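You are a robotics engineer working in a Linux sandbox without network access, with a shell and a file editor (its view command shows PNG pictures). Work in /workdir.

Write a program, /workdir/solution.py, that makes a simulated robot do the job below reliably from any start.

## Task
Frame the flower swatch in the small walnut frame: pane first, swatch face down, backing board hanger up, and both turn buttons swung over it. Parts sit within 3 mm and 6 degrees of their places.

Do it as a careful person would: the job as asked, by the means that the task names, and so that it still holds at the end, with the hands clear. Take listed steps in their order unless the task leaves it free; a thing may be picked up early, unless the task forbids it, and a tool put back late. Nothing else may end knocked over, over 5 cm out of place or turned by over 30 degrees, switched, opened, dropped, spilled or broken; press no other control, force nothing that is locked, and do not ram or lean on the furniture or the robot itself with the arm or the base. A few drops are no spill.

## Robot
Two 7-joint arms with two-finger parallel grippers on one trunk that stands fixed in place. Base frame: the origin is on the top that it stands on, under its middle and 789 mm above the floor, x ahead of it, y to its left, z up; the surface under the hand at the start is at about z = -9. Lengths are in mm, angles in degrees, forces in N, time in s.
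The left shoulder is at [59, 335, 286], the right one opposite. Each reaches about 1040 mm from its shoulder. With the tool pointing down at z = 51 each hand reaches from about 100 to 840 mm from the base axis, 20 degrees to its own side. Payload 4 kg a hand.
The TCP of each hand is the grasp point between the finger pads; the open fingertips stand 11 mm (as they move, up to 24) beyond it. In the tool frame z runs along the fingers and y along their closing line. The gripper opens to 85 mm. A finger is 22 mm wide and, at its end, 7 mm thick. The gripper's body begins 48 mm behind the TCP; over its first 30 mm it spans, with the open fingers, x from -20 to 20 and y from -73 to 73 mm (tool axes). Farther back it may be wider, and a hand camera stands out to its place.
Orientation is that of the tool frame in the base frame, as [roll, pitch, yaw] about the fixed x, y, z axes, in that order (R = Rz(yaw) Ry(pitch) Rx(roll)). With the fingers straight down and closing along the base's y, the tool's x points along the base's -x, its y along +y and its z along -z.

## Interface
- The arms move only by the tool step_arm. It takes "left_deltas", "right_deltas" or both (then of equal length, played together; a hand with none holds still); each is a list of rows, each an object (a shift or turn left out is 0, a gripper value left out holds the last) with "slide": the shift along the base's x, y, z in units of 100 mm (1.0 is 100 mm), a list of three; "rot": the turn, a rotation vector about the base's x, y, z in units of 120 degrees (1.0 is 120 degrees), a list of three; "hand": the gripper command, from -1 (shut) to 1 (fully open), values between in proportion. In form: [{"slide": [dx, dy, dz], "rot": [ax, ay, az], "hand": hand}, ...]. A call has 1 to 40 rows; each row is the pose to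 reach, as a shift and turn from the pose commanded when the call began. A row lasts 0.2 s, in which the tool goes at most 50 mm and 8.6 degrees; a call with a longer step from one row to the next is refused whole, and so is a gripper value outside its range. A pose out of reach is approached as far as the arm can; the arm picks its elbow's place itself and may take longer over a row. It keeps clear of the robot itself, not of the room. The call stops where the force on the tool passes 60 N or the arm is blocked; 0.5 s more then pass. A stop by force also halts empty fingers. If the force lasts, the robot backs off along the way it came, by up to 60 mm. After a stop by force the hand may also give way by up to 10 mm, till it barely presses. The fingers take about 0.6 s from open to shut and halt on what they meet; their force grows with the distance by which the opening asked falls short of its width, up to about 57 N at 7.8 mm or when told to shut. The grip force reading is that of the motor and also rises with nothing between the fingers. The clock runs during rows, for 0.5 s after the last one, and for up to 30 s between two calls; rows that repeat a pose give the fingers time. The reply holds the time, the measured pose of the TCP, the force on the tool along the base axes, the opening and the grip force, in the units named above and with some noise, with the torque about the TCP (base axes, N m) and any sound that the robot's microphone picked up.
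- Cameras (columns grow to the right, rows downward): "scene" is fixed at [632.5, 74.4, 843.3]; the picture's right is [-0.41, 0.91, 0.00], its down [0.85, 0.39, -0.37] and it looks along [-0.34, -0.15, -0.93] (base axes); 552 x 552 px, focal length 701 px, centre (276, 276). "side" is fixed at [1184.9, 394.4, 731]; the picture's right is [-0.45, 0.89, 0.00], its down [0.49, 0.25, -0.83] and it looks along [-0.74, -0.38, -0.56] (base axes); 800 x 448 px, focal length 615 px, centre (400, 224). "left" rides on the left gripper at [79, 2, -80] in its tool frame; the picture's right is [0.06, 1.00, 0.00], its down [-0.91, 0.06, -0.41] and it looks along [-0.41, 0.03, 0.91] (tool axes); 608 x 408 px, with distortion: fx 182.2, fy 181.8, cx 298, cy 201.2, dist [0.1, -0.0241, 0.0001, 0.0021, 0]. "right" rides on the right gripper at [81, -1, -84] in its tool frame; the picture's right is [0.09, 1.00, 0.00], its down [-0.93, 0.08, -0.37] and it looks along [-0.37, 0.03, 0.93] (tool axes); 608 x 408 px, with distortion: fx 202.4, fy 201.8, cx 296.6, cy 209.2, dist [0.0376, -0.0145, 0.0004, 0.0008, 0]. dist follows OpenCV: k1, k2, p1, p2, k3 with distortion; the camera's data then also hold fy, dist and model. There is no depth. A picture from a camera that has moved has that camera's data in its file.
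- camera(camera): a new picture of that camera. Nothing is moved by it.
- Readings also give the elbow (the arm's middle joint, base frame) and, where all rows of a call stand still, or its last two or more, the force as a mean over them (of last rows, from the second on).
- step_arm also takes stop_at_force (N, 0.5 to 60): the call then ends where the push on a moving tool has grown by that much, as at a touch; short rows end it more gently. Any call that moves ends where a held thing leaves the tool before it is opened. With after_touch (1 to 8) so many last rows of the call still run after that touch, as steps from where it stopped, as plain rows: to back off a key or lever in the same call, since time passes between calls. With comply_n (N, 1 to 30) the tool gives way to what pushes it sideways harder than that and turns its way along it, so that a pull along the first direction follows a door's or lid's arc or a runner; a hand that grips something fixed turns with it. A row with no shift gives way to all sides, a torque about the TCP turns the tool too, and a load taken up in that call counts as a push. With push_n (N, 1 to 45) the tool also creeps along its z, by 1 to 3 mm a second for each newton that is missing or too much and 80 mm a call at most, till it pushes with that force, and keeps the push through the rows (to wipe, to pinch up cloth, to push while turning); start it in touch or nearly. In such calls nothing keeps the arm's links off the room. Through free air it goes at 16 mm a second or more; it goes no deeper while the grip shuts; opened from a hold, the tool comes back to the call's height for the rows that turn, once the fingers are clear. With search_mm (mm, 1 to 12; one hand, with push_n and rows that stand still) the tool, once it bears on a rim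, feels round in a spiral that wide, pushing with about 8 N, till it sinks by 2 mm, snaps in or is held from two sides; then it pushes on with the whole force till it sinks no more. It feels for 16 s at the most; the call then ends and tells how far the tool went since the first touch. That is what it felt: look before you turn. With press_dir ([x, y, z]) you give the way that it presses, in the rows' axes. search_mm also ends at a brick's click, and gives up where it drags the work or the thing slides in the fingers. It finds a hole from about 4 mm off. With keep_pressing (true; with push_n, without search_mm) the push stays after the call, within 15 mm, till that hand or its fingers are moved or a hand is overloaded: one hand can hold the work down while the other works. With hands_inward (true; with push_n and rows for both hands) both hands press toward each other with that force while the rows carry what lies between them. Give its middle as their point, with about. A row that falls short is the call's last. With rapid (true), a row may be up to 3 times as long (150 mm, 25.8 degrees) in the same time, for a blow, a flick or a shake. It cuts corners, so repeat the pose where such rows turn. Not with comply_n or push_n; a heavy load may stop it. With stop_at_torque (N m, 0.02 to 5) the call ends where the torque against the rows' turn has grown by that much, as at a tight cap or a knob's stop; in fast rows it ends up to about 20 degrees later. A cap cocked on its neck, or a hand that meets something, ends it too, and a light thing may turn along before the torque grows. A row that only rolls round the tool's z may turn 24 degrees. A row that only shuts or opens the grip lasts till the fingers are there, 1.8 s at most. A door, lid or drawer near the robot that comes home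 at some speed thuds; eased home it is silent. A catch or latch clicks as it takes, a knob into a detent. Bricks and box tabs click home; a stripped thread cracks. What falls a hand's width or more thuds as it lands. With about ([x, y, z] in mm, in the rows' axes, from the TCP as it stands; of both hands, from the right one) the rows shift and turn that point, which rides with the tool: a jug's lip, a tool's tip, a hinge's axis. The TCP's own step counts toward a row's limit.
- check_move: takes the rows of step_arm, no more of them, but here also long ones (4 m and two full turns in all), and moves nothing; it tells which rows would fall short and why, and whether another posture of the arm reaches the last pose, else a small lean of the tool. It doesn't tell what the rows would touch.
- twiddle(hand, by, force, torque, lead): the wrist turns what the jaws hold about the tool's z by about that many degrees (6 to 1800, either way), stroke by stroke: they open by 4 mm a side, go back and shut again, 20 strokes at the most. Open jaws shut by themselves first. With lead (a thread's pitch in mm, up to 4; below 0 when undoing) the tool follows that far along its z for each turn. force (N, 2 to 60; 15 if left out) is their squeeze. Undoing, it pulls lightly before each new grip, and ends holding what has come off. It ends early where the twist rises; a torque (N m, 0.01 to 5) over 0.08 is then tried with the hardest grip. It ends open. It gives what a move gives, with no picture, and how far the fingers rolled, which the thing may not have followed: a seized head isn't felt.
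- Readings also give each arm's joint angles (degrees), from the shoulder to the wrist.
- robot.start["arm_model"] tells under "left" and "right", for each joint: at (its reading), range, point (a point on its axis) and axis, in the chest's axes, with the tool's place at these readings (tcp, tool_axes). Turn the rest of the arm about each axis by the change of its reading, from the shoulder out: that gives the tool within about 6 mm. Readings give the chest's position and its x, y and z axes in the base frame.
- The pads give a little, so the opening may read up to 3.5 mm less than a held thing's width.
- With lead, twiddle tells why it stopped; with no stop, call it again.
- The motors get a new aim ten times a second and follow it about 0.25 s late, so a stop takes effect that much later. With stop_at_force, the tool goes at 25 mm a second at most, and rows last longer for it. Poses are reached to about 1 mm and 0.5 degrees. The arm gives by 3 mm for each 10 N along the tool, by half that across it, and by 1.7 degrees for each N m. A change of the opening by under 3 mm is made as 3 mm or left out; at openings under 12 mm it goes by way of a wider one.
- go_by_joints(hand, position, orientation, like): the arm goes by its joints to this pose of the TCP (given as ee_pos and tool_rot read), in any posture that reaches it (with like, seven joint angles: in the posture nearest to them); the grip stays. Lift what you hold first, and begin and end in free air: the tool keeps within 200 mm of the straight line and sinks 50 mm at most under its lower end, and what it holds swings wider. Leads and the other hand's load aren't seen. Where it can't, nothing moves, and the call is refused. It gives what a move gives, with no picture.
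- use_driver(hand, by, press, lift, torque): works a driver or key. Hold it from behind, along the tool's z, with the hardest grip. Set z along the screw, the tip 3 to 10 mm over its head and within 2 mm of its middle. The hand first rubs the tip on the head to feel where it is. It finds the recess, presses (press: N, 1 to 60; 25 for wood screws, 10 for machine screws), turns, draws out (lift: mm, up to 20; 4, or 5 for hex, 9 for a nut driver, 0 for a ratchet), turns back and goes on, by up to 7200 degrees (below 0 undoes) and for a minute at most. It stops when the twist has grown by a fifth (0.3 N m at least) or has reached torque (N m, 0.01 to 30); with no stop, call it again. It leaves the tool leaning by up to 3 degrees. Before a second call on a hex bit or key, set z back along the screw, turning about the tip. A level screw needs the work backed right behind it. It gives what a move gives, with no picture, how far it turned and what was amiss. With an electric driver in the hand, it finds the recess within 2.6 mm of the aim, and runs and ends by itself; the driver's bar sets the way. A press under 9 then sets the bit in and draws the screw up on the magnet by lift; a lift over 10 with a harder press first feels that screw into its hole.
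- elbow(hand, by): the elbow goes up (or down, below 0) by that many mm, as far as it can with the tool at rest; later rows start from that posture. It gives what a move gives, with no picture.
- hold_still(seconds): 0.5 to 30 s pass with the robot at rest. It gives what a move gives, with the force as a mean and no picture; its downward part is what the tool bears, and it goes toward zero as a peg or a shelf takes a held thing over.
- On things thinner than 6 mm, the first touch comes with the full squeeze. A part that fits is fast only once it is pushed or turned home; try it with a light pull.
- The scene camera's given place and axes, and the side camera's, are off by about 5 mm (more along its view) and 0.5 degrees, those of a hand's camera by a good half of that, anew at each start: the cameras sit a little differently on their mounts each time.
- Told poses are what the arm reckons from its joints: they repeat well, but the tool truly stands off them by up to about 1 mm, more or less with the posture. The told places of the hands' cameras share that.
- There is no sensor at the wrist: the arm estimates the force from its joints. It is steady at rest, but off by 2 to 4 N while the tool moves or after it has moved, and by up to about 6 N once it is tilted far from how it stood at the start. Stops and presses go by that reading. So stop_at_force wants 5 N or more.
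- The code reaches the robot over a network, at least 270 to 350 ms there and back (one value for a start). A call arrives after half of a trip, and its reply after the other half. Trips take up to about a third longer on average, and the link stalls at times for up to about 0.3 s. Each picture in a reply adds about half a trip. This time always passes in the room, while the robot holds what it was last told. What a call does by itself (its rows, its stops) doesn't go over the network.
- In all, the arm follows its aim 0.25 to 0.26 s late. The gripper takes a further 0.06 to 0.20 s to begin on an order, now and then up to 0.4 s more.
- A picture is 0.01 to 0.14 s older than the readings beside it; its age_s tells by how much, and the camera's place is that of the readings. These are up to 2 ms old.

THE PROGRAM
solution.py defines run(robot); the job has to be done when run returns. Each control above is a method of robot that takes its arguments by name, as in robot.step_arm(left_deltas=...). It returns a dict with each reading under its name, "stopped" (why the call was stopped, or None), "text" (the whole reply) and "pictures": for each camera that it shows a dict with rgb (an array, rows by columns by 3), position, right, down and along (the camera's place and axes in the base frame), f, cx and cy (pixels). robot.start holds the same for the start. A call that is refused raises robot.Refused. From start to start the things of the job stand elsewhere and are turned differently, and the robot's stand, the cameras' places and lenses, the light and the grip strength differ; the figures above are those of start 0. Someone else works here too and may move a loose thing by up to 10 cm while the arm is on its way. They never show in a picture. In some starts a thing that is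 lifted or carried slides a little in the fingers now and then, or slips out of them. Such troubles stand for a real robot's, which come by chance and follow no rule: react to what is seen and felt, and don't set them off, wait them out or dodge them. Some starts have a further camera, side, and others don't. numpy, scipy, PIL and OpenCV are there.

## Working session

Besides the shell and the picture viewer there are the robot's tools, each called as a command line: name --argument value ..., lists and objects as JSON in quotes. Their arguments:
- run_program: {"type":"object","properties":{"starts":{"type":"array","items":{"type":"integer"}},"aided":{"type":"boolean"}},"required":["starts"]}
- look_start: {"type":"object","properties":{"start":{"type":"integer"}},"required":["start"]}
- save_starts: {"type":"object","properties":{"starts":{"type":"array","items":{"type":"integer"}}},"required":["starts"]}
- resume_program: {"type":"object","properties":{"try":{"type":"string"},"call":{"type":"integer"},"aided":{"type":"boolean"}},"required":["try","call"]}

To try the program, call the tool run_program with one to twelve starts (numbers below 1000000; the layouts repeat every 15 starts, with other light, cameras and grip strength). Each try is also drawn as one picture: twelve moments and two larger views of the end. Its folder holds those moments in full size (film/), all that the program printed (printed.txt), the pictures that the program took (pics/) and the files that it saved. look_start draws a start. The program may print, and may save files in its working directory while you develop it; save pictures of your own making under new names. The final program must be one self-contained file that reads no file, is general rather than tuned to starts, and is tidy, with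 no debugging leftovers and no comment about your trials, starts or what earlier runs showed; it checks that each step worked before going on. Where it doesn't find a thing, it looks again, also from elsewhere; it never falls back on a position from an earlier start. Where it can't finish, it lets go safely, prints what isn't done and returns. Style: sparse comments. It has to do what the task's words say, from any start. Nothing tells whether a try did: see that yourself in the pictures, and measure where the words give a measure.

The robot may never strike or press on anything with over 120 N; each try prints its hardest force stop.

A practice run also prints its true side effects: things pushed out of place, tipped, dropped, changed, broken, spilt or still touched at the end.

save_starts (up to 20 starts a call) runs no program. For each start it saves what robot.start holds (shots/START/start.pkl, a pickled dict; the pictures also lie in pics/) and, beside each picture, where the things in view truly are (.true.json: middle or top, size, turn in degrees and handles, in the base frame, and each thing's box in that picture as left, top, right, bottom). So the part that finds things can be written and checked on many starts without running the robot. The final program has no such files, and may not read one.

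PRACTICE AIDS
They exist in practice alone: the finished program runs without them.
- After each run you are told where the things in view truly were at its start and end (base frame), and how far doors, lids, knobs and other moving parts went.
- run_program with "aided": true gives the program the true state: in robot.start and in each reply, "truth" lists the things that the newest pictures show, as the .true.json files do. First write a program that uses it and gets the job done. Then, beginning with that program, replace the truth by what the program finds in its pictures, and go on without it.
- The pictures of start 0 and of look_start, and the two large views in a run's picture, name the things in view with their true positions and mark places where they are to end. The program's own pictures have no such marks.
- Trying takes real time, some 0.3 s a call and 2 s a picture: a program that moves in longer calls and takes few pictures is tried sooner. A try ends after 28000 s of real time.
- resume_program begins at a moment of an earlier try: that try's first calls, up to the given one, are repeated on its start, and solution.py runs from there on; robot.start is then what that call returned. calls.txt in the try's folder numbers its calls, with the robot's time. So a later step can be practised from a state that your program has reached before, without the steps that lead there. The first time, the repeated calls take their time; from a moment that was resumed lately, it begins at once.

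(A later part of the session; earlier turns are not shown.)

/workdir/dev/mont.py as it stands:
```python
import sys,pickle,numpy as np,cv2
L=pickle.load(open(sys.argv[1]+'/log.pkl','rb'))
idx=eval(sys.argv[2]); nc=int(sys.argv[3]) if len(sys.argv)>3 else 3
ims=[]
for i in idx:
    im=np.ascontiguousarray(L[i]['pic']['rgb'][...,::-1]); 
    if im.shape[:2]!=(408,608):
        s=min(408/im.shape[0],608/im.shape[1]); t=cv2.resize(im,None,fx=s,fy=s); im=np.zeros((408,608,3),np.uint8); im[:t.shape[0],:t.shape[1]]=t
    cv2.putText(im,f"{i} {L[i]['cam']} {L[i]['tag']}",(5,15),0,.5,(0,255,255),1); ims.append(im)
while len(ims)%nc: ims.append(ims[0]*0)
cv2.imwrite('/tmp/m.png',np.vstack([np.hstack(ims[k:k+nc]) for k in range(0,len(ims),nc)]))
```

```bash
cd /workdir && cat tab.py && python3 tab.py
```

```text
import json,pickle,numpy as np,cv2,sys
ims=[]
for s in range(20):
    d=pickle.load(open(f'shots/{s}/start.pkl','rb'))
    T={}
    for c in d['pictures']:
        for t in json.load(open(f'shots/{s}/pics/000_{c}.true.json'))['things']: T[t['name']]=t
    print(s,list(d['pictures']),d['left_ee_pos'],d['right_ee_pos'],d['pictures']['scene']['position'],d['pictures']['scene']['f'],d['pictures']['left']['f'],d['pictures']['right']['f'])
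    for n,t in T.items():
        if any(k in n for k in ['frame','pane','swatch','board','button','rest']):
            print('    ',n,t['centre'],t.get('size',''),t.get('yaw',''),t.get('tilt',''),t.get('foot_top_z',''),t.get('pivot',''),t.get('now',''),t.get('shut_open',''))
    print('     others',[(n,t['centre']) for n,t in T.items() if not any(k in n for k in ['frame','pane','swatch','board','button','rest'])])
    ims.append(d['pictures']['scene']['rgb'])
for k in range(0,20,6):
    L=ims[k:k+6]
    L+= [L[0]*0]*(6-len(L))
    cv2.imwrite(f'/tmp/m{k}.png',np.vstack([np.hstack(L[:3]),np.hstack(L[3:])])[...,::-1])
0 ['scene', 'right', 'left', 'side'] [420.7, 184.2, 254.7] [415.8, -195.3, 270.8] [632.5  74.4 843.3] 700.8 182.2 202.4
     small walnut frame [413.0, 30.0, -2.0] [124.0, 93.0, 13.0] -134.0 0 [-9.0, 4.0]   
     acrylic pane [581.0, -33.0, 7.0] [85.0, 53.0, 2.0] -33.0 0 [6.0, 8.0]   
     flower swatch [440.0, -157.0, 8.0] [85.0, 53.0, 3.0] 131.0 0 [7.0, 9.0]   
     backing board [582.0, -38.0, 15.0] [85.0, 53.0, 14.0] 75.0 0 [8.0, 22.0]   
     left turn button [443.0, 75.0, 9.0]     [450.0, 68.0, 5.0] 0.0 [90.0, 0.0]
     ribbed rest [508.0, -98.0, -1.0] [246.0, 79.0, 15.0] 41.0 0 [-9.0, 7.0]   
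     right turn button [384.0, -14.0, 9.0]     [376.0, -7.0, 5.0] 0.0 [90.0, 0.0]
     others [('pen pot', [278.0, -240.0, 40.0]), ('small canvas', [277.0, 166.0, 0.0]), ('teal dotted cotton', [277.0, 167.0, -9.0]), ('sponge', [188.0, 390.0, 7.0])]
1 ['scene', 'right', 'left', 'side'] [444.4, 118.5, 264.9] [499.0, -215.1, 260.0] [ 56.4 -31.2 843.1] 621.5 168.3 199.9
     small walnut frame [399.0, -21.0, 1.0] [127.0, 95.0, 14.0] -127.0 0 [-5.0, 8.0]   
     acrylic pane [553.0, -7.0, 11.0] [86.0, 54.0, 2.0] -25.0 0 [10.0, 12.0]   
     flower swatch [456.0, -144.0, 12.0] [86.0, 54.0, 3.0] 146.0 0 [10.0, 13.0]   
     backing board [345.0, 71.0, 2.0] [86.0, 54.0, 14.0] 46.0 1 [-5.0, 10.0]   
     left turn button [423.0, 28.0, 13.0]     [431.0, 22.0, 8.0] 0.0 [90.0, 0.0]
     ribbed rest [502.0, -76.0, 2.0] [224.0, 79.0, 15.0] 56.0 0 [-5.0, 10.0]   
     right turn button [375.0, -70.0, 13.0]     [367.0, -64.0, 8.0] 0.0 [90.0, 0.0]
     others [('pen pot', [285.0, -262.0, 44.0]), ('small canvas', [259.0, 178.0, 3.0]), ('teal dotted cotton', [259.0, 179.0, -5.0])]
2 ['scene', 'right', 'left', 'side'] [442.5, 124.0, 325.8] [449.0, -307.1, 263.2] [426.   74.9 898.7] 758.3 205.0 201.9
     small walnut frame [385.0, -15.0, 7.0] [128.0, 95.0, 14.0] 39.0 0 [0.0, 14.0]   
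     acrylic pane [494.0, -95.0, 18.0] [87.0, 55.0, 2.0] -48.0 0 [17.0, 19.0]   
     flower swatch [341.0, -183.0, 19.0] [87.0, 55.0, 3.0] 120.0 0 [17.0, 20.0]   
     backing board [358.0, -21.0, 22.0] [87.0, 55.0, 14.0] -19.0 2 [13.0, 31.0]   
     ribbed rest [419.0, -137.0, 9.0] [245.0, 76.0, 17.0] 30.0 0 [0.0, 17.0]   
     right turn button [421.0, 27.0, 19.0]     [428.0, 19.0, 14.0] 0.0 [90.0, 0.0]
     left turn button [350.0, -57.0, 19.0]     [343.0, -49.0, 14.0] 0.0 [90.0, 0.0]
     others [('small canvas', [202.0, 159.0, 8.0]), ('teal dotted cotton', [203.0, 160.0, 0.0])]
3 ['scene', 'right', 'left', 'side'] [511.5, 182.7, 247.2] [488.8, -236.9, 267.0] [302.4 -41.9 982.3] 758.3 169.9 204.8
     small walnut frame [286.0, -50.0, 5.0] [128.0, 95.0, 14.0] 63.0 0 [-2.0, 12.0]   
     acrylic pane [530.0, -29.0, 14.0] [87.0, 55.0, 2.0] 127.0 0 [13.0, 15.0]   
     flower swatch [377.0, -141.0, 15.0] [87.0, 55.0, 3.0] 127.0 0 [13.0, 16.0]   
     backing board [492.0, 18.0, 16.0] [87.0, 55.0, 14.0] 37.0 24 [-2.0, 33.0]   
     ribbed rest [452.0, -84.0, 6.0] [259.0, 75.0, 15.0] 37.0 0 [-2.0, 13.0]   
     left turn button [271.0, -103.0, 17.0]     [261.0, -98.0, 12.0] 0.0 [90.0, 0.0]
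     right turn button [301.0, 4.0, 17.0]     [311.0, -1.0, 12.0] 0.0 [90.0, 0.0]
     others [('pen pot', [230.0, -286.0, 47.0]), ('small canvas', [215.0, 177.0, 6.0]), ('teal dotted cotton', [215.0, 178.0, -2.0])]
4 ['scene', 'right', 'left', 'side'] [543.1, -20.6, 329.9] [484.5, -551.8, 268.6] [ 353.3 -228.8 1011.9] 758.3 233.5 197.8
     small walnut frame [357.0, -182.0, 3.0] [118.0, 88.0, 13.0] 18.0 0 [-3.0, 9.0]   
     acrylic pane [378.0, -309.0, 15.0] [80.0, 51.0, 2.0] 103.0 0 [14.0, 16.0]   
     flower swatch [213.0, -302.0, 15.0] [80.0, 51.0, 3.0] 88.0 0 [14.0, 17.0]   
     backing board [378.0, -226.0, 18.0] [80.0, 51.0, 13.0] 85.0 6 [7.0, 30.0]   
     right turn button [401.0, -157.0, 14.0]     [404.0, -166.0, 9.0] 0.0 [90.0, 0.0]
     ribbed rest [297.0, -305.0, 5.0] [231.0, 76.0, 17.0] -2.0 0 [-3.0, 14.0]   
     left turn button [312.0, -206.0, 14.0]     [309.0, -197.0, 9.0] 0.0 [90.0, 0.0]
     others [('small canvas', [262.0, 22.0, 5.0]), ('teal dotted cotton', [263.0, 23.0, -3.0])]
5 ['scene', 'right', 'left', 'side'] [543.5, -5.3, 292.5] [474.8, -409.7, 310.0] [ 657.6 -221.   893.7] 729.4 227.0 170.4
     small walnut frame [359.0, -95.0, 6.0] [127.0, 95.0, 14.0] 39.0 0 [-1.0, 13.0]   
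     acrylic pane [496.0, -143.0, 15.0] [87.0, 55.0, 2.0] 132.0 0 [14.0, 16.0]   
     flower swatch [346.0, -237.0, 15.0] [87.0, 55.0, 3.0] 122.0 0 [14.0, 17.0]   
     backing board [420.0, -222.0, 22.0] [87.0, 55.0, 14.0] -150.0 2 [14.0, 31.0]   
     right turn button [394.0, -52.0, 18.0]     [401.0, -61.0, 13.0] 0.0 [90.0, 0.0]
     ribbed rest [424.0, -189.0, 6.0] [248.0, 87.0, 15.0] 32.0 0 [-1.0, 14.0]   
     left turn button [323.0, -137.0, 18.0]     [317.0, -129.0, 13.0] 0.0 [90.0, 0.0]
     others [('pen pot', [248.0, -332.0, 48.0]), ('small canvas', [255.0, 106.0, 8.0]), ('teal dotted cotton', [255.0, 107.0, -1.0])]
6 ['scene', 'right', 'left', 'side'] [543.0, -7.6, 307.2] [458.0, -507.7, 283.7] [ 332.8 -136.6  981. ] 685.9 176.2 208.3
     small walnut frame [373.0, -105.0, 5.0] [132.0, 99.0, 14.0] 29.0 0 [-2.0, 13.0]   
     acrylic pane [457.0, -243.0, 17.0] [90.0, 57.0, 2.0] 102.0 0 [15.0, 18.0]   
     flower swatch [272.0, -273.0, 17.0] [90.0, 57.0, 3.0] 100.0 0 [15.0, 19.0]   
     backing board [200.0, -326.0, 6.0] [90.0, 57.0, 15.0] 106.0 0 [-2.0, 13.0]   
     right turn button [416.0, -67.0, 18.0]     [422.0, -77.0, 13.0] 0.0 [90.0, 0.0]
     left turn button [329.0, -142.0, 18.0]     [323.0, -132.0, 13.0] 0.0 [90.0, 0.0]
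     ribbed rest [362.0, -257.0, 7.0] [249.0, 80.0, 17.0] 10.0 0 [-2.0, 15.0]   
     others [('small canvas', [245.0, 78.0, 7.0]), ('teal dotted cotton', [246.0, 79.0, -1.0])]
7 ['scene', 'right', 'left', 'side'] [563.2, 333.2, 272.5] [447.9, -104.5, 322.9] [170.4  29.5 894.7] 688.2 204.1 165.3
     small walnut frame [424.0, 17.0, 3.0] [122.0, 91.0, 13.0] -105.0 0 [-4.0, 10.0]   
     acrylic pane [603.0, 111.0, 12.0] [84.0, 52.0, 2.0] -28.0 0 [11.0, 13.0]   
     flower swatch [525.0, -36.0, 13.0] [84.0, 52.0, 3.0] 153.0 0 [11.0, 14.0]   
     backing board [554.0, 124.0, 18.0] [84.0, 52.0, 14.0] 139.0 19 [-4.0, 39.0]   
     right turn button [420.0, -36.0, 14.0]     [410.0, -33.0, 10.0] 0.0 [90.0, 0.0]
     left turn button [428.0, 69.0, 14.0]     [437.0, 67.0, 10.0] 0.0 [90.0, 0.0]
     ribbed rest [562.0, 37.0, 4.0] [225.0, 74.0, 15.0] 63.0 0 [-4.0, 11.0]   
     others [('small canvas', [251.0, 196.0, 5.0]), ('teal dotted cotton', [251.0, 197.0, -3.0])]
8 ['scene', 'right', 'left', 'side'] [427.9, 168.6, 310.3] [428.3, -167.2, 311.1] [ 149.7 -170.5  877.1] 690.0 166.6 168.2
     small walnut frame [365.0, 24.0, 6.0] [123.0, 92.0, 13.0] 36.0 0 [-1.0, 13.0]   
     acrylic pane [561.0, -3.0, 18.0] [84.0, 53.0, 2.0] -58.0 0 [17.0, 19.0]   
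     flower swatch [416.0, -90.0, 18.0] [84.0, 53.0, 3.0] 122.0 0 [17.0, 19.0]   
     backing board [295.0, 14.0, 19.0] [84.0, 53.0, 14.0] -92.0 17 [-1.0, 39.0]   
     right turn button [402.0, 63.0, 17.0]     [408.0, 55.0, 13.0] 0.0 [90.0, 0.0]
     ribbed rest [486.0, -46.0, 8.0] [225.0, 76.0, 17.0] 32.0 0 [-1.0, 17.0]   
     left turn button [329.0, -15.0, 17.0]     [323.0, -6.0, 13.0] 0.0 [90.0, 0.0]
     others [('pen pot', [279.0, -212.0, 48.0]), ('small canvas', [246.0, 189.0, 8.0]), ('teal dotted cotton', [246.0, 190.0, 0.0])]
9 ['scene', 'right', 'left', 'side'] [453.4, -78.1, 313.6] [422.1, -463.6, 337.9] [ 188.6 -125.5  922.8] 527.2 181.4 217.1
     small walnut frame [250.0, -216.0, 1.0] [129.0, 96.0, 14.0] 10.0 0 [-6.0, 8.0]   
     acrylic pane [459.0, -295.0, 12.0] [88.0, 55.0, 2.0] -67.0 0 [11.0, 13.0]   
     flower swatch [284.0, -325.0, 12.0] [88.0, 55.0, 3.0] 100.0 0 [11.0, 14.0]   
     backing board [199.0, -377.0, 1.0] [88.0, 55.0, 14.0] -96.0 0 [-6.0, 8.0]   
     right turn button [302.0, -196.0, 13.0]     [304.0, -207.0, 8.0] 0.0 [90.0, 0.0]
     ribbed rest [373.0, -309.0, 2.0] [247.0, 77.0, 17.0] 10.0 0 [-6.0, 11.0]   
     left turn button [198.0, -235.0, 13.0]     [196.0, -225.0, 8.0] 0.0 [90.0, 0.0]
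     others [('glue bottle', [439.0, -120.0, 82.0]), ('small canvas', [277.0, 17.0, 3.0]), ('teal dotted cotton', [277.0, 17.0, -6.0])]
10 ['scene', 'right', 'left', 'side'] [541.1, 50.3, 290.5] [528.2, -356.9, 253.3] [ 583.6 -191.3  927. ] 750.8 226.7 183.3
     small walnut frame [341.0, -26.0, 5.0] [129.0, 97.0, 14.0] 33.0 0 [-2.0, 12.0]   
     acrylic pane [466.0, -104.0, 15.0] [88.0, 55.0, 2.0] 118.0 0 [14.0, 16.0]   
     flower swatch [308.0, -184.0, 15.0] [88.0, 55.0, 3.0] 117.0 0 [14.0, 17.0]   
     backing board [431.0, -151.0, 22.0] [88.0, 55.0, 14.0] 47.0 2 [14.0, 31.0]   
     right turn button [382.0, 13.0, 17.0]     [387.0, 4.0, 13.0] 0.0 [90.0, 0.0]
     ribbed rest [386.0, -144.0, 6.0] [240.0, 84.0, 15.0] 27.0 0 [-2.0, 14.0]   
     left turn button [301.0, -65.0, 17.0]     [295.0, -56.0, 13.0] 0.0 [90.0, 0.0]
     others []
11 ['scene', 'right', 'left', 'side'] [437.5, 142.1, 282.3] [432.8, -155.9, 260.5] [ 31.6 -77.2 842.9] 716.2 177.9 214.5
     small walnut frame [389.0, 51.0, 5.0] [118.0, 88.0, 13.0] 53.0 0 [-1.0, 12.0]   
     acrylic pane [503.0, -55.0, 17.0] [80.0, 51.0, 2.0] -57.0 0 [16.0, 18.0]   
     flower swatch [361.0, -154.0, 17.0] [80.0, 51.0, 3.0] 126.0 0 [16.0, 19.0]   
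     backing board [407.0, 19.0, 18.0] [80.0, 51.0, 13.0] -104.0 0 [12.0, 25.0]   
     ribbed rest [430.0, -103.0, 7.0] [234.0, 85.0, 17.0] 36.0 0 [-1.0, 16.0]   
     right turn button [411.0, 97.0, 16.0]     [419.0, 91.0, 12.0] 0.0 [90.0, 0.0]
     left turn button [367.0, 5.0, 16.0]     [359.0, 11.0, 12.0] 0.0 [90.0, 0.0]
     others [('pen pot', [229.0, -254.0, 48.0]), ('small canvas', [229.0, 187.0, 8.0]), ('teal dotted cotton', [229.0, 187.0, -1.0])]
12 ['scene', 'right', 'left', 'side'] [375.8, -13.9, 239.2] [476.8, -538.6, 285.7] [ 3.207e+02 -6.000e-01  9.201e+02] 734.5 233.1 183.5
     small walnut frame [357.0, -200.0, -3.0] [125.0, 93.0, 14.0] 12.0 0 [-10.0, 4.0]   
     acrylic pane [420.0, -307.0, 8.0] [85.0, 54.0, 2.0] -88.0 0 [7.0, 9.0]   
     flower swatch [231.0, -334.0, 9.0] [85.0, 54.0, 3.0] 98.0 0 [7.0, 10.0]   
     backing board [294.0, -170.0, 11.0] [85.0, 54.0, 14.0] 93.0 2 [2.0, 20.0]   
     right turn button [407.0, -180.0, 8.0]     [409.0, -190.0, 4.0] 0.0 [90.0, 0.0]
     left turn button [307.0, -221.0, 8.0]     [305.0, -211.0, 4.0] 0.0 [90.0, 0.0]
     ribbed rest [325.0, -322.0, -1.0] [258.0, 83.0, 17.0] 8.0 0 [-10.0, 7.0]   
     others [('small canvas', [260.0, 18.0, -1.0]), ('teal dotted cotton', [260.0, 19.0, -10.0]), ('sponge', [298.0, 302.0, 6.0])]
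13 ['scene', 'right', 'left', 'side'] [452.0, -85.5, 241.9] [403.1, -480.1, 297.5] [133.6 -63.4 896.3] 583.8 172.2 230.9
     small walnut frame [308.0, -204.0, 5.0] [117.0, 87.0, 13.0] -22.0 0 [-2.0, 11.0]   
     acrylic pane [362.0, -340.0, 15.0] [80.0, 50.0, 2.0] -111.0 0 [14.0, 16.0]   
     flower swatch [189.0, -321.0, 15.0] [80.0, 50.0, 3.0] 84.0 0 [14.0, 17.0]   
     backing board [312.0, -285.0, 20.0] [80.0, 50.0, 13.0] -38.0 4 [11.0, 29.0]   
     right turn button [357.0, -213.0, 15.0]     [354.0, -222.0, 11.0] 0.0 [90.0, 0.0]
     left turn button [258.0, -194.0, 15.0]     [262.0, -185.0, 11.0] 0.0 [90.0, 0.0]
     ribbed rest [276.0, -331.0, 6.0] [239.0, 83.0, 16.0] -6.0 0 [-2.0, 14.0]   
     others [('small canvas', [283.0, 20.0, 6.0]), ('teal dotted cotton', [284.0, 20.0, -1.0]), ('sponge', [392.0, 222.0, 15.0])]
14 ['scene', 'right', 'left', 'side'] [372.7, -52.2, 328.2] [443.3, -485.3, 284.7] [224.4 -62.6 916.1] 663.8 210.2 202.6
     small walnut frame [204.0, -288.0, 0.0] [118.0, 88.0, 13.0] -18.0 0 [-7.0, 6.0]   
     acrylic pane [362.0, -455.0, 9.0] [80.0, 50.0, 2.0] 104.0 0 [8.0, 10.0]   
     flower swatch [172.0, -457.0, 10.0] [80.0, 50.0, 3.0] 92.0 0 [8.0, 11.0]   
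     backing board [234.0, -207.0, 14.0] [80.0, 50.0, 13.0] 27.0 2 [6.0, 22.0]   
     ribbed rest [266.0, -453.0, 1.0] [256.0, 84.0, 15.0] 2.0 0 [-7.0, 8.0]   
     right turn button [255.0, -294.0, 10.0]     [252.0, -303.0, 6.0] 0.0 [90.0, 0.0]
     left turn button [154.0, -282.0, 10.0]     [157.0, -273.0, 6.0] 0.0 [90.0, 0.0]
     others [('glue bottle', [406.0, -299.0, 80.0]), ('pen pot', [431.0, -66.0, 42.0]), ('teal dotted cotton', [294.0, -104.0, -7.0]), ('small canvas', [250.0, -67.0, 1.0]), ('sponge', [404.0, 142.0, 9.0])]
15 ['scene', 'right', 'left', 'side'] [439.7, 134.6, 310.7] [476.9, -261.4, 310.6] [289.2  68.2 874.5] 677.1 191.7 250.4
     small walnut frame [413.0, 30.0, -2.0] [124.0, 93.0, 13.0] -134.0 0 [-9.0, 4.0]   
     acrylic pane [581.0, -33.0, 7.0] [85.0, 53.0, 2.0] -33.0 0 [6.0, 8.0]   
     flower swatch [440.0, -157.0, 8.0] [85.0, 53.0, 3.0] 131.0 0 [7.0, 9.0]   
     backing board [582.0, -38.0, 15.0] [85.0, 53.0, 14.0] 75.0 0 [8.0, 22.0]   
     left turn button [443.0, 75.0, 9.0]     [450.0, 68.0, 5.0] 0.0 [90.0, 0.0]
     right turn button [384.0, -14.0, 9.0]     [376.0, -7.0, 5.0] 0.0 [90.0, 0.0]
     ribbed rest [508.0, -98.0, -1.0] [246.0, 79.0, 15.0] 41.0 0 [-9.0, 7.0]   
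     others [('pen pot', [278.0, -240.0, 40.0]), ('small canvas', [277.0, 166.0, 0.0]), ('teal dotted cotton', [277.0, 167.0, -9.0])]
16 ['scene', 'right', 'left', 'side'] [442.7, 124.3, 332.6] [424.3, -177.3, 308.5] [612.2 -49.5 858.7] 648.3 185.1 158.6
     small walnut frame [399.0, -21.0, 1.0] [127.0, 95.0, 14.0] -127.0 0 [-5.0, 8.0]   
     acrylic pane [553.0, -7.0, 11.0] [86.0, 54.0, 2.0] -25.0 0 [10.0, 12.0]   
     flower swatch [456.0, -144.0, 12.0] [86.0, 54.0, 3.0] 146.0 0 [10.0, 13.0]   
     backing board [346.0, 70.0, 2.0] [86.0, 54.0, 14.0] 46.0 1 [-5.0, 10.0]   
     right turn button [375.0, -70.0, 13.0]     [367.0, -64.0, 8.0] 0.0 [90.0, 0.0]
     left turn button [423.0, 28.0, 13.0]     [431.0, 22.0, 8.0] 0.0 [90.0, 0.0]
     ribbed rest [502.0, -76.0, 2.0] [224.0, 79.0, 15.0] 56.0 0 [-5.0, 10.0]   
     others [('pen pot', [285.0, -262.0, 44.0]), ('small canvas', [259.0, 178.0, 3.0]), ('teal dotted cotton', [259.0, 179.0, -5.0])]
17 ['scene', 'right', 'left', 'side'] [444.2, 118.7, 239.4] [465.1, -281.4, 295.8] [208.  -54.5 879.7] 630.6 158.1 218.0
     small walnut frame [385.0, -15.0, 7.0] [128.0, 95.0, 14.0] 39.0 0 [0.0, 14.0]   
     acrylic pane [494.0, -95.0, 18.0] [87.0, 55.0, 2.0] -48.0 0 [17.0, 19.0]   
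     flower swatch [341.0, -183.0, 19.0] [87.0, 55.0, 3.0] 120.0 0 [17.0, 20.0]   
     backing board [358.0, -21.0, 22.0] [87.0, 55.0, 14.0] -19.0 2 [13.0, 31.0]   
     right turn button [421.0, 27.0, 19.0]     [428.0, 19.0, 14.0] 0.0 [90.0, 0.0]
     left turn button [350.0, -57.0, 19.0]     [343.0, -49.0, 14.0] 0.0 [90.0, 0.0]
     ribbed rest [419.0, -137.0, 9.0] [245.0, 76.0, 17.0] 30.0 0 [0.0, 17.0]   
     others [('small canvas', [202.0, 159.0, 8.0]), ('teal dotted cotton', [203.0, 160.0, 0.0])]
18 ['scene', 'right', 'left', 'side'] [451.8, 88.3, 308.7] [476.7, -261.1, 295.8] [ 385.5 -157.2  956. ] 754.0 171.7 196.8
     small walnut frame [286.0, -50.0, 5.0] [128.0, 95.0, 14.0] 63.0 0 [-2.0, 12.0]   
     acrylic pane [530.0, -29.0, 14.0] [87.0, 55.0, 2.0] 127.0 0 [13.0, 15.0]   
     flower swatch [377.0, -141.0, 15.0] [87.0, 55.0, 3.0] 127.0 0 [13.0, 16.0]   
     backing board [491.0, 18.0, 16.0] [87.0, 55.0, 14.0] 37.0 24 [-2.0, 33.0]   
     right turn button [301.0, 4.0, 17.0]     [311.0, -1.0, 12.0] 0.0 [90.0, 0.0]
     ribbed rest [452.0, -84.0, 6.0] [259.0, 75.0, 15.0] 37.0 0 [-2.0, 13.0]   
     left turn button [271.0, -103.0, 17.0]     [261.0, -98.0, 12.0] 0.0 [90.0, 0.0]
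     others [('pen pot', [230.0, -286.0, 47.0]), ('small canvas', [215.0, 177.0, 6.0]), ('teal dotted cotton', [215.0, 178.0, -2.0])]
19 ['scene', 'right', 'left', 'side'] [541.8, -37.6, 308.9] [451.6, -609.8, 263.4] [264.4 -55.2 966.5] 758.3 243.5 209.7
     small walnut frame [357.0, -182.0, 3.0] [118.0, 88.0, 13.0] 18.0 0 [-3.0, 9.0]   
     acrylic pane [378.0, -309.0, 15.0] [80.0, 51.0, 2.0] 103.0 0 [14.0, 16.0]   
     flower swatch [213.0, -302.0, 15.0] [80.0, 51.0, 3.0] 88.0 0 [14.0, 17.0]   
     backing board [378.0, -226.0, 18.0] [80.0, 51.0, 13.0] 85.0 6 [7.0, 30.0]   
     right turn button [401.0, -157.0, 14.0]     [404.0, -166.0, 9.0] 0.0 [90.0, 0.0]
     left turn button [312.0, -206.0, 14.0]     [309.0, -197.0, 9.0] 0.0 [90.0, 0.0]
     ribbed rest [297.0, -305.0, 5.0] [231.0, 76.0, 17.0] -2.0 0 [-3.0, 14.0]   
     others [('small canvas', [262.0, 22.0, 5.0]), ('teal dotted cotton', [263.0, 23.0, -3.0])]
```

```bash
cd /workdir && grep -n -i "stop\|force\b" runs/005_start31/printed.txt | cut -c1-400 | head; sed -n 80,140p runs/005_start31/printed.txt | cut -c1-260 | grep -v "^hover\|^grip" | tail -42
```

```text
81:close right [292.  -88.   14.3] err [ 0.5 -0.3  2.9] 0.2 F [-1.2, -1.1, 5.0] open 50.5 0.6 t 77.1 [ 31  38 -20 127  37  21 -40] ['stops so far: 1, the hardest at 60 N', 'stopped in row 3 (right hand): the force on the tool passed its limit at 60 N (the readings are from after the stop); the commanded pose is now the measured one']
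83:lift right [292.  -88.   34.6] err [ 0.2 -0.1 -1.7] 0.2 F [0.3, 1.3, -0.7] open 50.5 0.1 t 78.5 [ 29  36 -23 126  34  24 -38] ['stops so far: 1, the hardest at 60 N']
85: right [292.  -88.   15.6] err [-0.2 -0.6  1.2] 0.2 F [-1.0, 0.2, 8.6] open 50.8 1.5 t 80.3 [ 32  38 -20 127  36  21 -40] ['stops so far: 1, the hardest at 60 N']
86:grip[64.0] right [292.  -88.   15.6] err [-0.4 -0.8  1.4] 0.2 F [-0.7, 1.0, -0.2] open 64.5 0.0 t 82.3 [ 31  38 -20 127  36  21 -40] ['stops so far: 1, the hardest at 60 N']
87: right [292.  -88.   34.6] err [-0.8 -0.1 -1.8] 0.2 F [-1.5, 0.8, 0.5] open 64.5 0.0 t 83.6 [ 29  36 -23 127  34  24 -38] ['stops so far: 1, the hardest at 60 N']
90:hover right [292.  -89.   20.3] err [-0.3  0.2 -1.4] 0.2 F [-0.3, -1.0, -0.2] open 64.5 0.0 t 84.8 [ 31  38 -20 127  36  21 -40] ['stops so far: 1, the hardest at 60 N']
91:down right [292. -89.  12.] err [0.  0.1 0.3] 0.1 F [-1.3, -0.6, 4.6] open 64.5 0.7 t 86.5 [ 32  38 -19 127  37  20 -40] ['stops so far: 1, the hardest at 60 N']
92:close right [292.  -89.   14.3] err [0.3 0.7 2.9] 0.3 F [-0.5, 1.4, 14.0] open 48.0 2.9 t 88.5 [ 32  38 -19 127  36  20 -40] ['stops so far: 1, the hardest at 60 N']
94:lift right [292.  -89.   34.6] err [-0.2  0.2 -1.3] 0.1 F [0.4, 1.8, -0.7] open 47.7 0.2 t 90.1 [ 29  36 -23 127  34  23 -38] ['stops so far: 1, the hardest at 60 N']
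96: right [292.  -89.   15.6] err [-0.6 -0.3  1.7] 0.1 F [-0.9, -0.8, 9.2] open 48.0 1.6 t 91.9 [ 32  38 -19 128  36  20 -40] ['stops so far: 1, the hardest at 60 N']
 right [292.  -88.   15.6] err [-0.2 -0.6  1.2] 0.2 F [-1.0, 0.2, 8.6] open 50.8 1.5 t 80.3 [ 32  38 -20 127  36  21 -40] ['stops so far: 1, the hardest at 60 N']
 right [292.  -88.   34.6] err [-0.8 -0.1 -1.8] 0.2 F [-1.5, 0.8, 0.5] open 64.5 0.0 t 83.6 [ 29  36 -23 127  34  24 -38] ['stops so far: 1, the hardest at 60 N']
#### table 0.3 0 6
    acrylic pane [292.0, -89.0, -4.0] 42.0 0 [-5.0, -3.0]
down right [292. -89.  12.] err [0.  0.1 0.3] 0.1 F [-1.3, -0.6, 4.6] open 64.5 0.7 t 86.5 [ 32  38 -19 127  37  20 -40] ['stops so far: 1, the hardest at 60 N']
close right [292.  -89.   14.3] err [0.3 0.7 2.9] 0.3 F [-0.5, 1.4, 14.0] open 48.0 2.9 t 88.5 [ 32  38 -19 127  36  20 -40] ['stops so far: 1, the hardest at 60 N']
    acrylic pane [292.0, -88.0, -4.0] 42.0 0 [-5.0, -3.0]
lift right [292.  -89.   34.6] err [-0.2  0.2 -1.3] 0.1 F [0.4, 1.8, -0.7] open 47.7 0.2 t 90.1 [ 29  36 -23 127  34  23 -38] ['stops so far: 1, the hardest at 60 N']
    acrylic pane [292.0, -89.0, -4.0] 42.0 0 [-5.0, -3.0]
 right [292.  -89.   15.6] err [-0.6 -0.3  1.7] 0.1 F [-0.9, -0.8, 9.2] open 48.0 1.6 t 91.9 [ 32  38 -19 128  36  20 -40] ['stops so far: 1, the hardest at 60 N']
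 right [292.  -89.   34.6] err [-0.3 -0.1 -1.4] 0.1 F [0.1, 0.1, -0.8] open 63.5 0.0 t 95.1 [ 29  36 -22 127  34  23 -38] ['stops so far: 1, the hardest at 60 N']
#### table 3 0 3
    acrylic pane [292.0, -89.0, -4.0] 42.0 0 [-5.0, -3.0]
down right [292.  -89.    9.3] err [0.2 0.  3. ] 0.1 F [-1.8, -2.4, 13.0] open 64.5 3.9 t 98.2 [ 32  38 -18 127  36  19 -40] ['stops so far: 1, the hardest at 60 N']
close right [292.  -89.   11.6] err [0.2 0.8 4.9] 0.3 F [-3.3, -0.3, 18.6] open 51.1 5.4 t 100.0 [ 32  38 -19 127  36  20 -40] ['stops so far: 1, the hardest at 60 N']
    acrylic pane [292.0, -88.0, -4.0] 42.0 0 [-5.0, -3.0]
lift right [292.  -89.   34.6] err [-0.3 -0.3 -1.3] 0.3 F [-0.1, -0.2, -0.1] open 50.5 0.1 t 101.3 [ 30  35 -22 127  34  23 -38] ['stops so far: 1, the hardest at 60 N', 'stopped in row 4 (right hand): the held thing left the tool; the commanded pose is now th
    acrylic pane [291.0, -89.0, -4.0] 42.0 0 [-5.0, -3.0]
 right [292.  -89.   15.6] err [-0.2 -0.3  1.3] 0.1 F [-1.9, -0.9, 4.9] open 50.5 0.7 t 102.9 [ 32  38 -19 127  36  20 -39] ['stops so far: 1, the hardest at 60 N']
 right [292.  -89.   34.6] err [-0.3 -0.3  0.2] 0.2 F [-1.0, -0.6, -0.8] open 64.5 0.1 t 106.0 [ 29  35 -22 127  33  23 -37] ['stops so far: 1, the hardest at 60 N']
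#### table 1 25 3
    acrylic pane [291.0, -89.0, -4.0] 42.0 0 [-5.0, -3.0]
down right [285.6 -93.9  13.9] err [ 2.6  2.2 13.1] 8.7 F [-0.5, 0.8, 0.9] open 64.5 0.1 t 109.9 [ 55  33  11 145  18 -14 -23] ['right hand out of reach, approached as far as the arm can: row 2 (row 2: joint 4 at its end (1 is at the shoulder); short by 5.0 mm
Traceback (most recent call last):
  File "solution.py", line 142, in run
    try: job(b)
         ~~~^^^
  File "solution.py", line 170, in job
    ws=[w+6,w+2,w-sq,w-sq]; b.follow(h,[g(max(x,w),-press) for x in ws],'close',ws); b.thing(PA)
                            ~~~~~~~~^^^^^^^^^^^^^^^^^^^^^^^^^^^^^^^^^^^^^^^^^^^^^^^
  File "solution.py", line 123, in follow
    rep=s.r.step_arm(**{h+'_deltas':rows},**kw); s.upd(rep)
Refused: row 1 steps farther than a row can; nothing moved
```

View /workdir/start0/pics/000_scene.png

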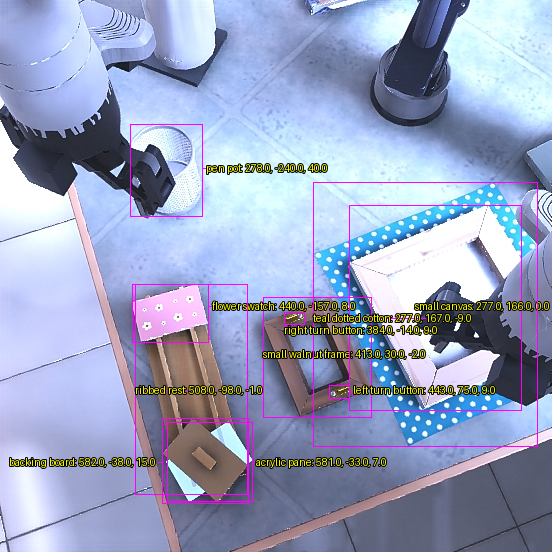

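View /workdir/start0/pics/000_side.png

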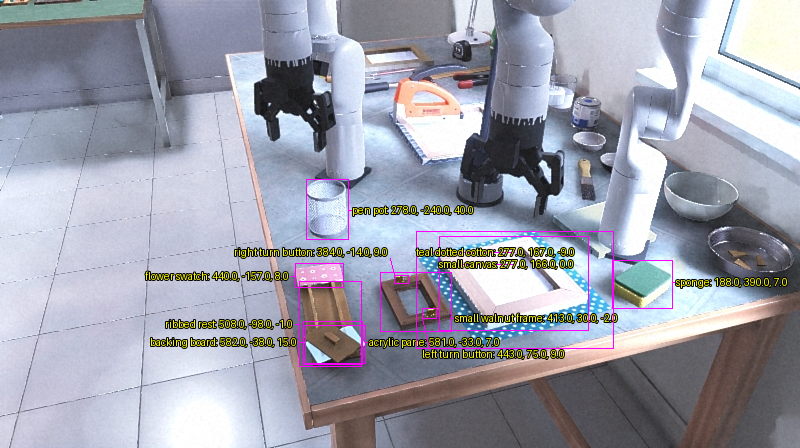

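```bash
cd /workdir && python3 - <<'E'
import pickle
for r in ['002_start1','003_start16','004_start31','004_start46','004_start61','005_start31','005_start61']:
    try:
        L=pickle.load(open(f'runs/{r}/log.pkl','rb')); print(r,[(i,l['cam'][0],l['tag']) for i,l in enumerate(L)])
    except Exception as e: print(r,e)
d=pickle.load(open('shots/0/start.pkl','rb'))
print(d.keys()); print(d['arm_model'])
print({k:v for k,v in d['pictures']['left'].items() if k!='rgb'})
E
ls runs/004_start31; sed -n '/^def job/,$p' runs/004_start31/solution.py
```

```text
002_start1 [(0, 'r', 'small walnut frame'), (1, 'r', 'small walnut frame'), (2, 'r', 'small walnut frame'), (3, 'r', 'backing board'), (4, 'r', 'backing board'), (5, 'r', 'backing board'), (6, 'r', 'flower swatch'), (7, 'r', 'flower swatch'), (8, 'r', 'flower swatch'), (9, 'r', 'acrylic pane'), (10, 'r', 'acrylic pane'), (11, 'r', 'acrylic pane'), (12, 'r', 'w85'), (13, 'r', 'w60'), (14, 'r', 'w53'), (15, 'r', 'w30'), (16, 'r', 'w10'), (17, 'r', 'w0'), (18, 's', ''), (19, 's', '')]
003_start16 [(0, 'r', 'acrylic pane'), (1, 'r', 'acrylic pane'), (2, 'r', 'grip'), (3, 'r', 'held'), (4, 'r', 'over'), (5, 'r', 'over'), (6, 'r', 'set'), (7, 'r', 'after'), (8, 'r', 'flower swatch'), (9, 'r', 'flower swatch'), (10, 'r', 'grip'), (11, 'r', 'held'), (12, 'r', 'present'), (13, 'l', 'meet'), (14, 'r', 'meet'), (15, 's', ''), (16, 'l', 'take'), (17, 's', ''), (18, 's', ''), (19, 'l', 'got'), (20, 'l', 'over'), (21, 'l', 'over'), (22, 'l', 'set'), (23, 'l', 'after'), (24, 'l', 'board'), (25, 'l', 'board'), (26, 'l', 'held'), (27, 'l', 'over'), (28, 'l', 'over'), (29, 'l', 'set'), (30, 'l', 'after'), (31, 'l', 'button'), (32, 'l', 'button'), (33, 'l', 'turned'), (34, 'l', 'button'), (35, 'l', 'button'), (36, 'l', 'turned')]
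004_start31 [(0, 'r', 'grip'), (1, 'r', 'grip'), (2, 'r', 'grip'), (3, 'r', 'grip'), (4, 'r', 'over'), (5, 'r', 'over'), (6, 'r', 'set'), (7, 'r', 'after'), (8, 'r', 'pre'), (9, 'r', 'under'), (10, 's', ''), (11, 'r', 'scoop'), (12, 'r', 'pinch'), (13, 'r', 'lift'), (14, 'r', 'carry'), (15, 'r', 'carry'), (16, 's', ''), (17, 'r', 'open'), (18, 'r', 'lowered'), (19, 'r', 'out'), (20, 'r', 'after')]
004_start46 [(0, 'r', 'grip'), (1, 'r', 'grip'), (2, 'r', 'grip'), (3, 'r', 'grip'), (4, 'r', 'over'), (5, 'r', 'over'), (6, 'r', 'set'), (7, 'r', 'after'), (8, 'r', 'pre'), (9, 'r', 'under'), (10, 's', ''), (11, 'r', 'scoop'), (12, 'r', 'pinch'), (13, 'r', 'lift'), (14, 'r', 'carry'), (15, 'r', 'carry'), (16, 's', ''), (17, 'r', 'open'), (18, 'r', 'lowered'), (19, 'r', 'out'), (20, 'r', 'after')]
004_start61 [(0, 'r', 'grip'), (1, 'r', 'grip'), (2, 'r', 'grip'), (3, 'r', 'grip'), (4, 'r', 'over'), (5, 'r', 'over'), (6, 'r', 'set'), (7, 'r', 'after'), (8, 'r', 'pre'), (9, 'r', 'under'), (10, 's', ''), (11, 'r', 'scoop'), (12, 'r', 'pinch'), (13, 'r', 'lift'), (14, 'r', 'carry'), (15, 'r', 'carry'), (16, 's', ''), (17, 'r', 'open'), (18, 'r', 'lowered'), (19, 'r', 'out'), (20, 'r', 'after')]
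005_start31 []
005_start61 [(0, 'r', 'under'), (1, 'r', 'lift'), (2, 'r', 'under'), (3, 'r', 'lift'), (4, 'r', 'under'), (5, 'r', 'lift'), (6, 'r', 'under'), (7, 'r', 'lift'), (8, 'r', 'under'), (9, 'r', 'lift')]
dict_keys(['stopped', 'text', 'time_s', 'left_ee_pos', 'left_tool_rot', 'left_force', 'left_moment', 'left_opening', 'left_grasp_force', 'left_joint angles', 'left_elbow', 'right_ee_pos', 'right_tool_rot', 'right_force', 'right_moment', 'right_opening', 'right_grasp_force', 'right_joint angles', 'right_elbow', 'chest position', 'chest axes', 'pictures', 'arm_model'])
{'left': {'at': [-9.73, 18.95, -41.9, 99.14, 13.72, 67.14, 144.09], 'range': [[-175.0, 175.0], [-126.0, 126.0], [-175.0, 175.0], [2.0, 145.0], [-175.0, 175.0], [-117.0, 117.0], [-175.0, 175.0]], 'point': [[60.0, 330.0, -128.3], [59.1, 335.3, 0.0], [125.4, 353.1, 199.0], [189.6, 359.3, 399.4], [341.8, 241.2, 319.7], [420.7, 183.7, 278.5], [420.7, 183.8, 111.0]], 'axis': [[0.0, 0.0, -1.0], [-0.169, 0.9856, 0.0], [0.3202, 0.0549, 0.9458], [0.4968, 0.8403, -0.2169], [0.7456, -0.5411, -0.389], [0.588, 0.8089, 0.0017], [0.0006, 0.0017, -1.0]], 'slides': [False, False, False, False, False, False, False], 'tcp': [420.7, 184.1, -31.0], 'tool_axes': [[-1.0, 0.0019, -0.0006], [0.0019, 1.0, 0.0017], [0.0006, 0.0017, -1.0]]}, 'right': {'at': [-20.4, 19.98, -54.78, 98.41, 17.19, 70.51, 141.57], 'range': [[-175.0, 175.0], [-126.0, 126.0], [-175.0, 175.0], [2.0, 145.0], [-175.0, 175.0], [-117.0, 117.0], [-175.0, 175.0]], 'point': [[60.0, -330.0, -128.3], [58.1, -335.0, 0.0], [123.3, -366.1, 197.8], [187.3, -386.0, 397.3], [337.7, -258.3, 329.7], [415.7, -195.9, 294.5], [415.7, -195.6, 127.1]], 'axis': [[0.0, 0.0, 1.0], [0.3487, 0.9373, 0.0], [-0.3202, 0.1191, -0.9398], [-0.5185, 0.8082, 0.2791], [-0.7375, -0.5879,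 0.3324], [-0.6233, 0.782, 0.0004], [-0.0007, -0.001, 1.0]], 'slides': [False, False, False, False, False, False, False], 'tcp': [415.8, -195.4, -15.0], 'tool_axes': [[-1.0, -0.0021, -0.0007], [-0.0021, 1.0, 0.001], [0.0007, 0.001, -1.0]]}}
{'position': array([341.2, 186.7, 333.6]), 'right': array([-0.061 ,  0.9981,  0.0046]), 'down': array([0.9089, 0.0536, 0.4138]), 'along': array([ 0.4127,  0.0295, -0.9103]), 'f': 182.2, 'cx': 298.0, 'cy': 201.2, 'fy': 181.8, 'dist': array([ 0.1   , -0.0241,  0.0001,  0.0021,  0.    ]), 'model': 'radial', 'age_s': 0.032}
calls.txt
film
film.png
log.pkl
pics
printed.txt
solution.py
def job(b):
    b.move('left',tool_pose([400,330,300],-140),'park')
    h='right'
    b.move(h,tool_pose([450,-150,200],90),'x')
    w=b.T[PA]['size'][1]
    for depth,sq in((6,3),(4,8),(2,2),(4,2)):
        H,G=pick(b,h,PA,depth,sq)
        if (depth,sq)!=(4,2): b.move(h,G,step=6); b.grip(h,w+10); b.move(h,shift(Z*40)@G)
    place(b,h,PA,H,w,4.3)
    S=b.thing(SW,False); R=b.thing('ribbed rest'); d=S[:3,1]*np.sign(S[:3,1]@(pos(S)-pos(R)))
    edge=pos(S)-d*w/2; far=edge+d*w; al=50; w0=26
    side=1
    if abs(wrap(yaw_of(pinch_pose(edge,d,al,w0,1))-bearing(edge-d*200-b.S[h])))>90: side=-1
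    pp=lambda p,ww=w0: pinch_pose(p,d,al,ww,side)
    b.move(h,pp(edge-d*3+Z*50),'pre'); b.grip(h,w0); b.snap(h,'pre'); b.move(h,pp(edge-d*3),'pre',step=15)
    b.move(h,pp(edge-d*3-Z*12),'touch',step=1.5,stop_at_force=5)
    d1=pos(pp(edge))[2]-pos(b.pose(h))[2]-1; print('d1',d1)
    b.move(h,pp(edge-d*3-Z*d1)); p=edge+d*(d1/np.tan(np.radians(al))+1.5)-Z*d1
    b.move(h,pp(p),'under',step=2); b.snap(h,'under'); b.snap('side'); b.thing(SW)
    path=[];hands=[]
    for th,ww in zip([5,11,17,23,29,35,40,44,47,48,48,48],[26,26,26,26,22,18,14,8,0,0,0,0]):
        t=np.radians(th); path.append(pp(p+d*w*(1-np.cos(t))+Z*w*np.sin(t),max(ww,2.5))); hands.append(ww)
    b.follow(h,path[:4],'scoop',hands[:4]); b.snap(h,'scoop'); b.thing(SW)
    b.follow(h,path[4:],'scoop',hands[4:]); b.snap(h,'pinch'); b.thing(SW)
    o=d1/np.sin(np.radians(al))
    b.move(h,shift(Z*45)@path[-1],'lift',step=15); b.snap(h,'lift'); b.thing(SW)
    Fp=b.thing(F); e=Fp[:3,1]*np.sign(-Fp[:3,1]@(pos(Fp)-b.S[h]))
    be=45; cb,sb=np.cos(np.radians(be)),np.sin(np.radians(be))
    low=pos(Fp)+e*(w/2-1)-Z*5.5
    qq=lambda p,ww: pinch_pose(p,e,be,ww,-side)
    q=low+(w-o)*(-e*cb+Z*sb)
    b.move(h,qq(q+Z*50-e*4,2.5),'carry'); b.snap(h,'carry'); b.thing(SW)
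    b.move(h,qq(q+Z*12-e*4,2.5),'carry'); b.snap(h,'carry'); b.snap('scene'); b.thing(SW); print('expect',low+Z*12-e*4+w/2*(-e*cb+Z*sb)+1.3*(e*sb+Z*cb))
    b.move(h,qq(q-e*4,2.5),'in',step=4); b.move(h,qq(q,2.5),'in',step=2); b.thing(SW); b.thing(F)
    b.follow(h,[qq(q,2.5),qq(q,10),qq(q,16)],'open',[16,16,16]); b.snap(h,'open'); b.thing(SW)
    for th in (38,31,25):
        t=np.radians(th); q2=q+w*(-e*(np.cos(t)-cb)+Z*(np.sin(t)-sb))
        b.move(h,qq(q2,16),'lower',step=3); b.thing(SW)
    b.snap(h,'lowered')
    b.move(h,qq(q2-e*12,16),'out',step=3); b.snap(h,'out'); b.thing(SW); b.thing(F)
    b.move(h,qq(q2-e*12+Z*50,16),'out')
    b.move(h,shift(Z*70)@b.facing(h,Fp)@DOWN@shift(-X*70)); b.grip(h,85); b.snap(h,'after'); b.thing(SW)
```

```bash
cd /workdir && python3 dev/mont.py runs/003_start16 '[0,3,5,8,24,28]' 2 && cp /tmp/m.png /tmp/m1.png && python3 dev/mont.py runs/005_start61 '[2,3]' 2
```

```text
(no output)
```

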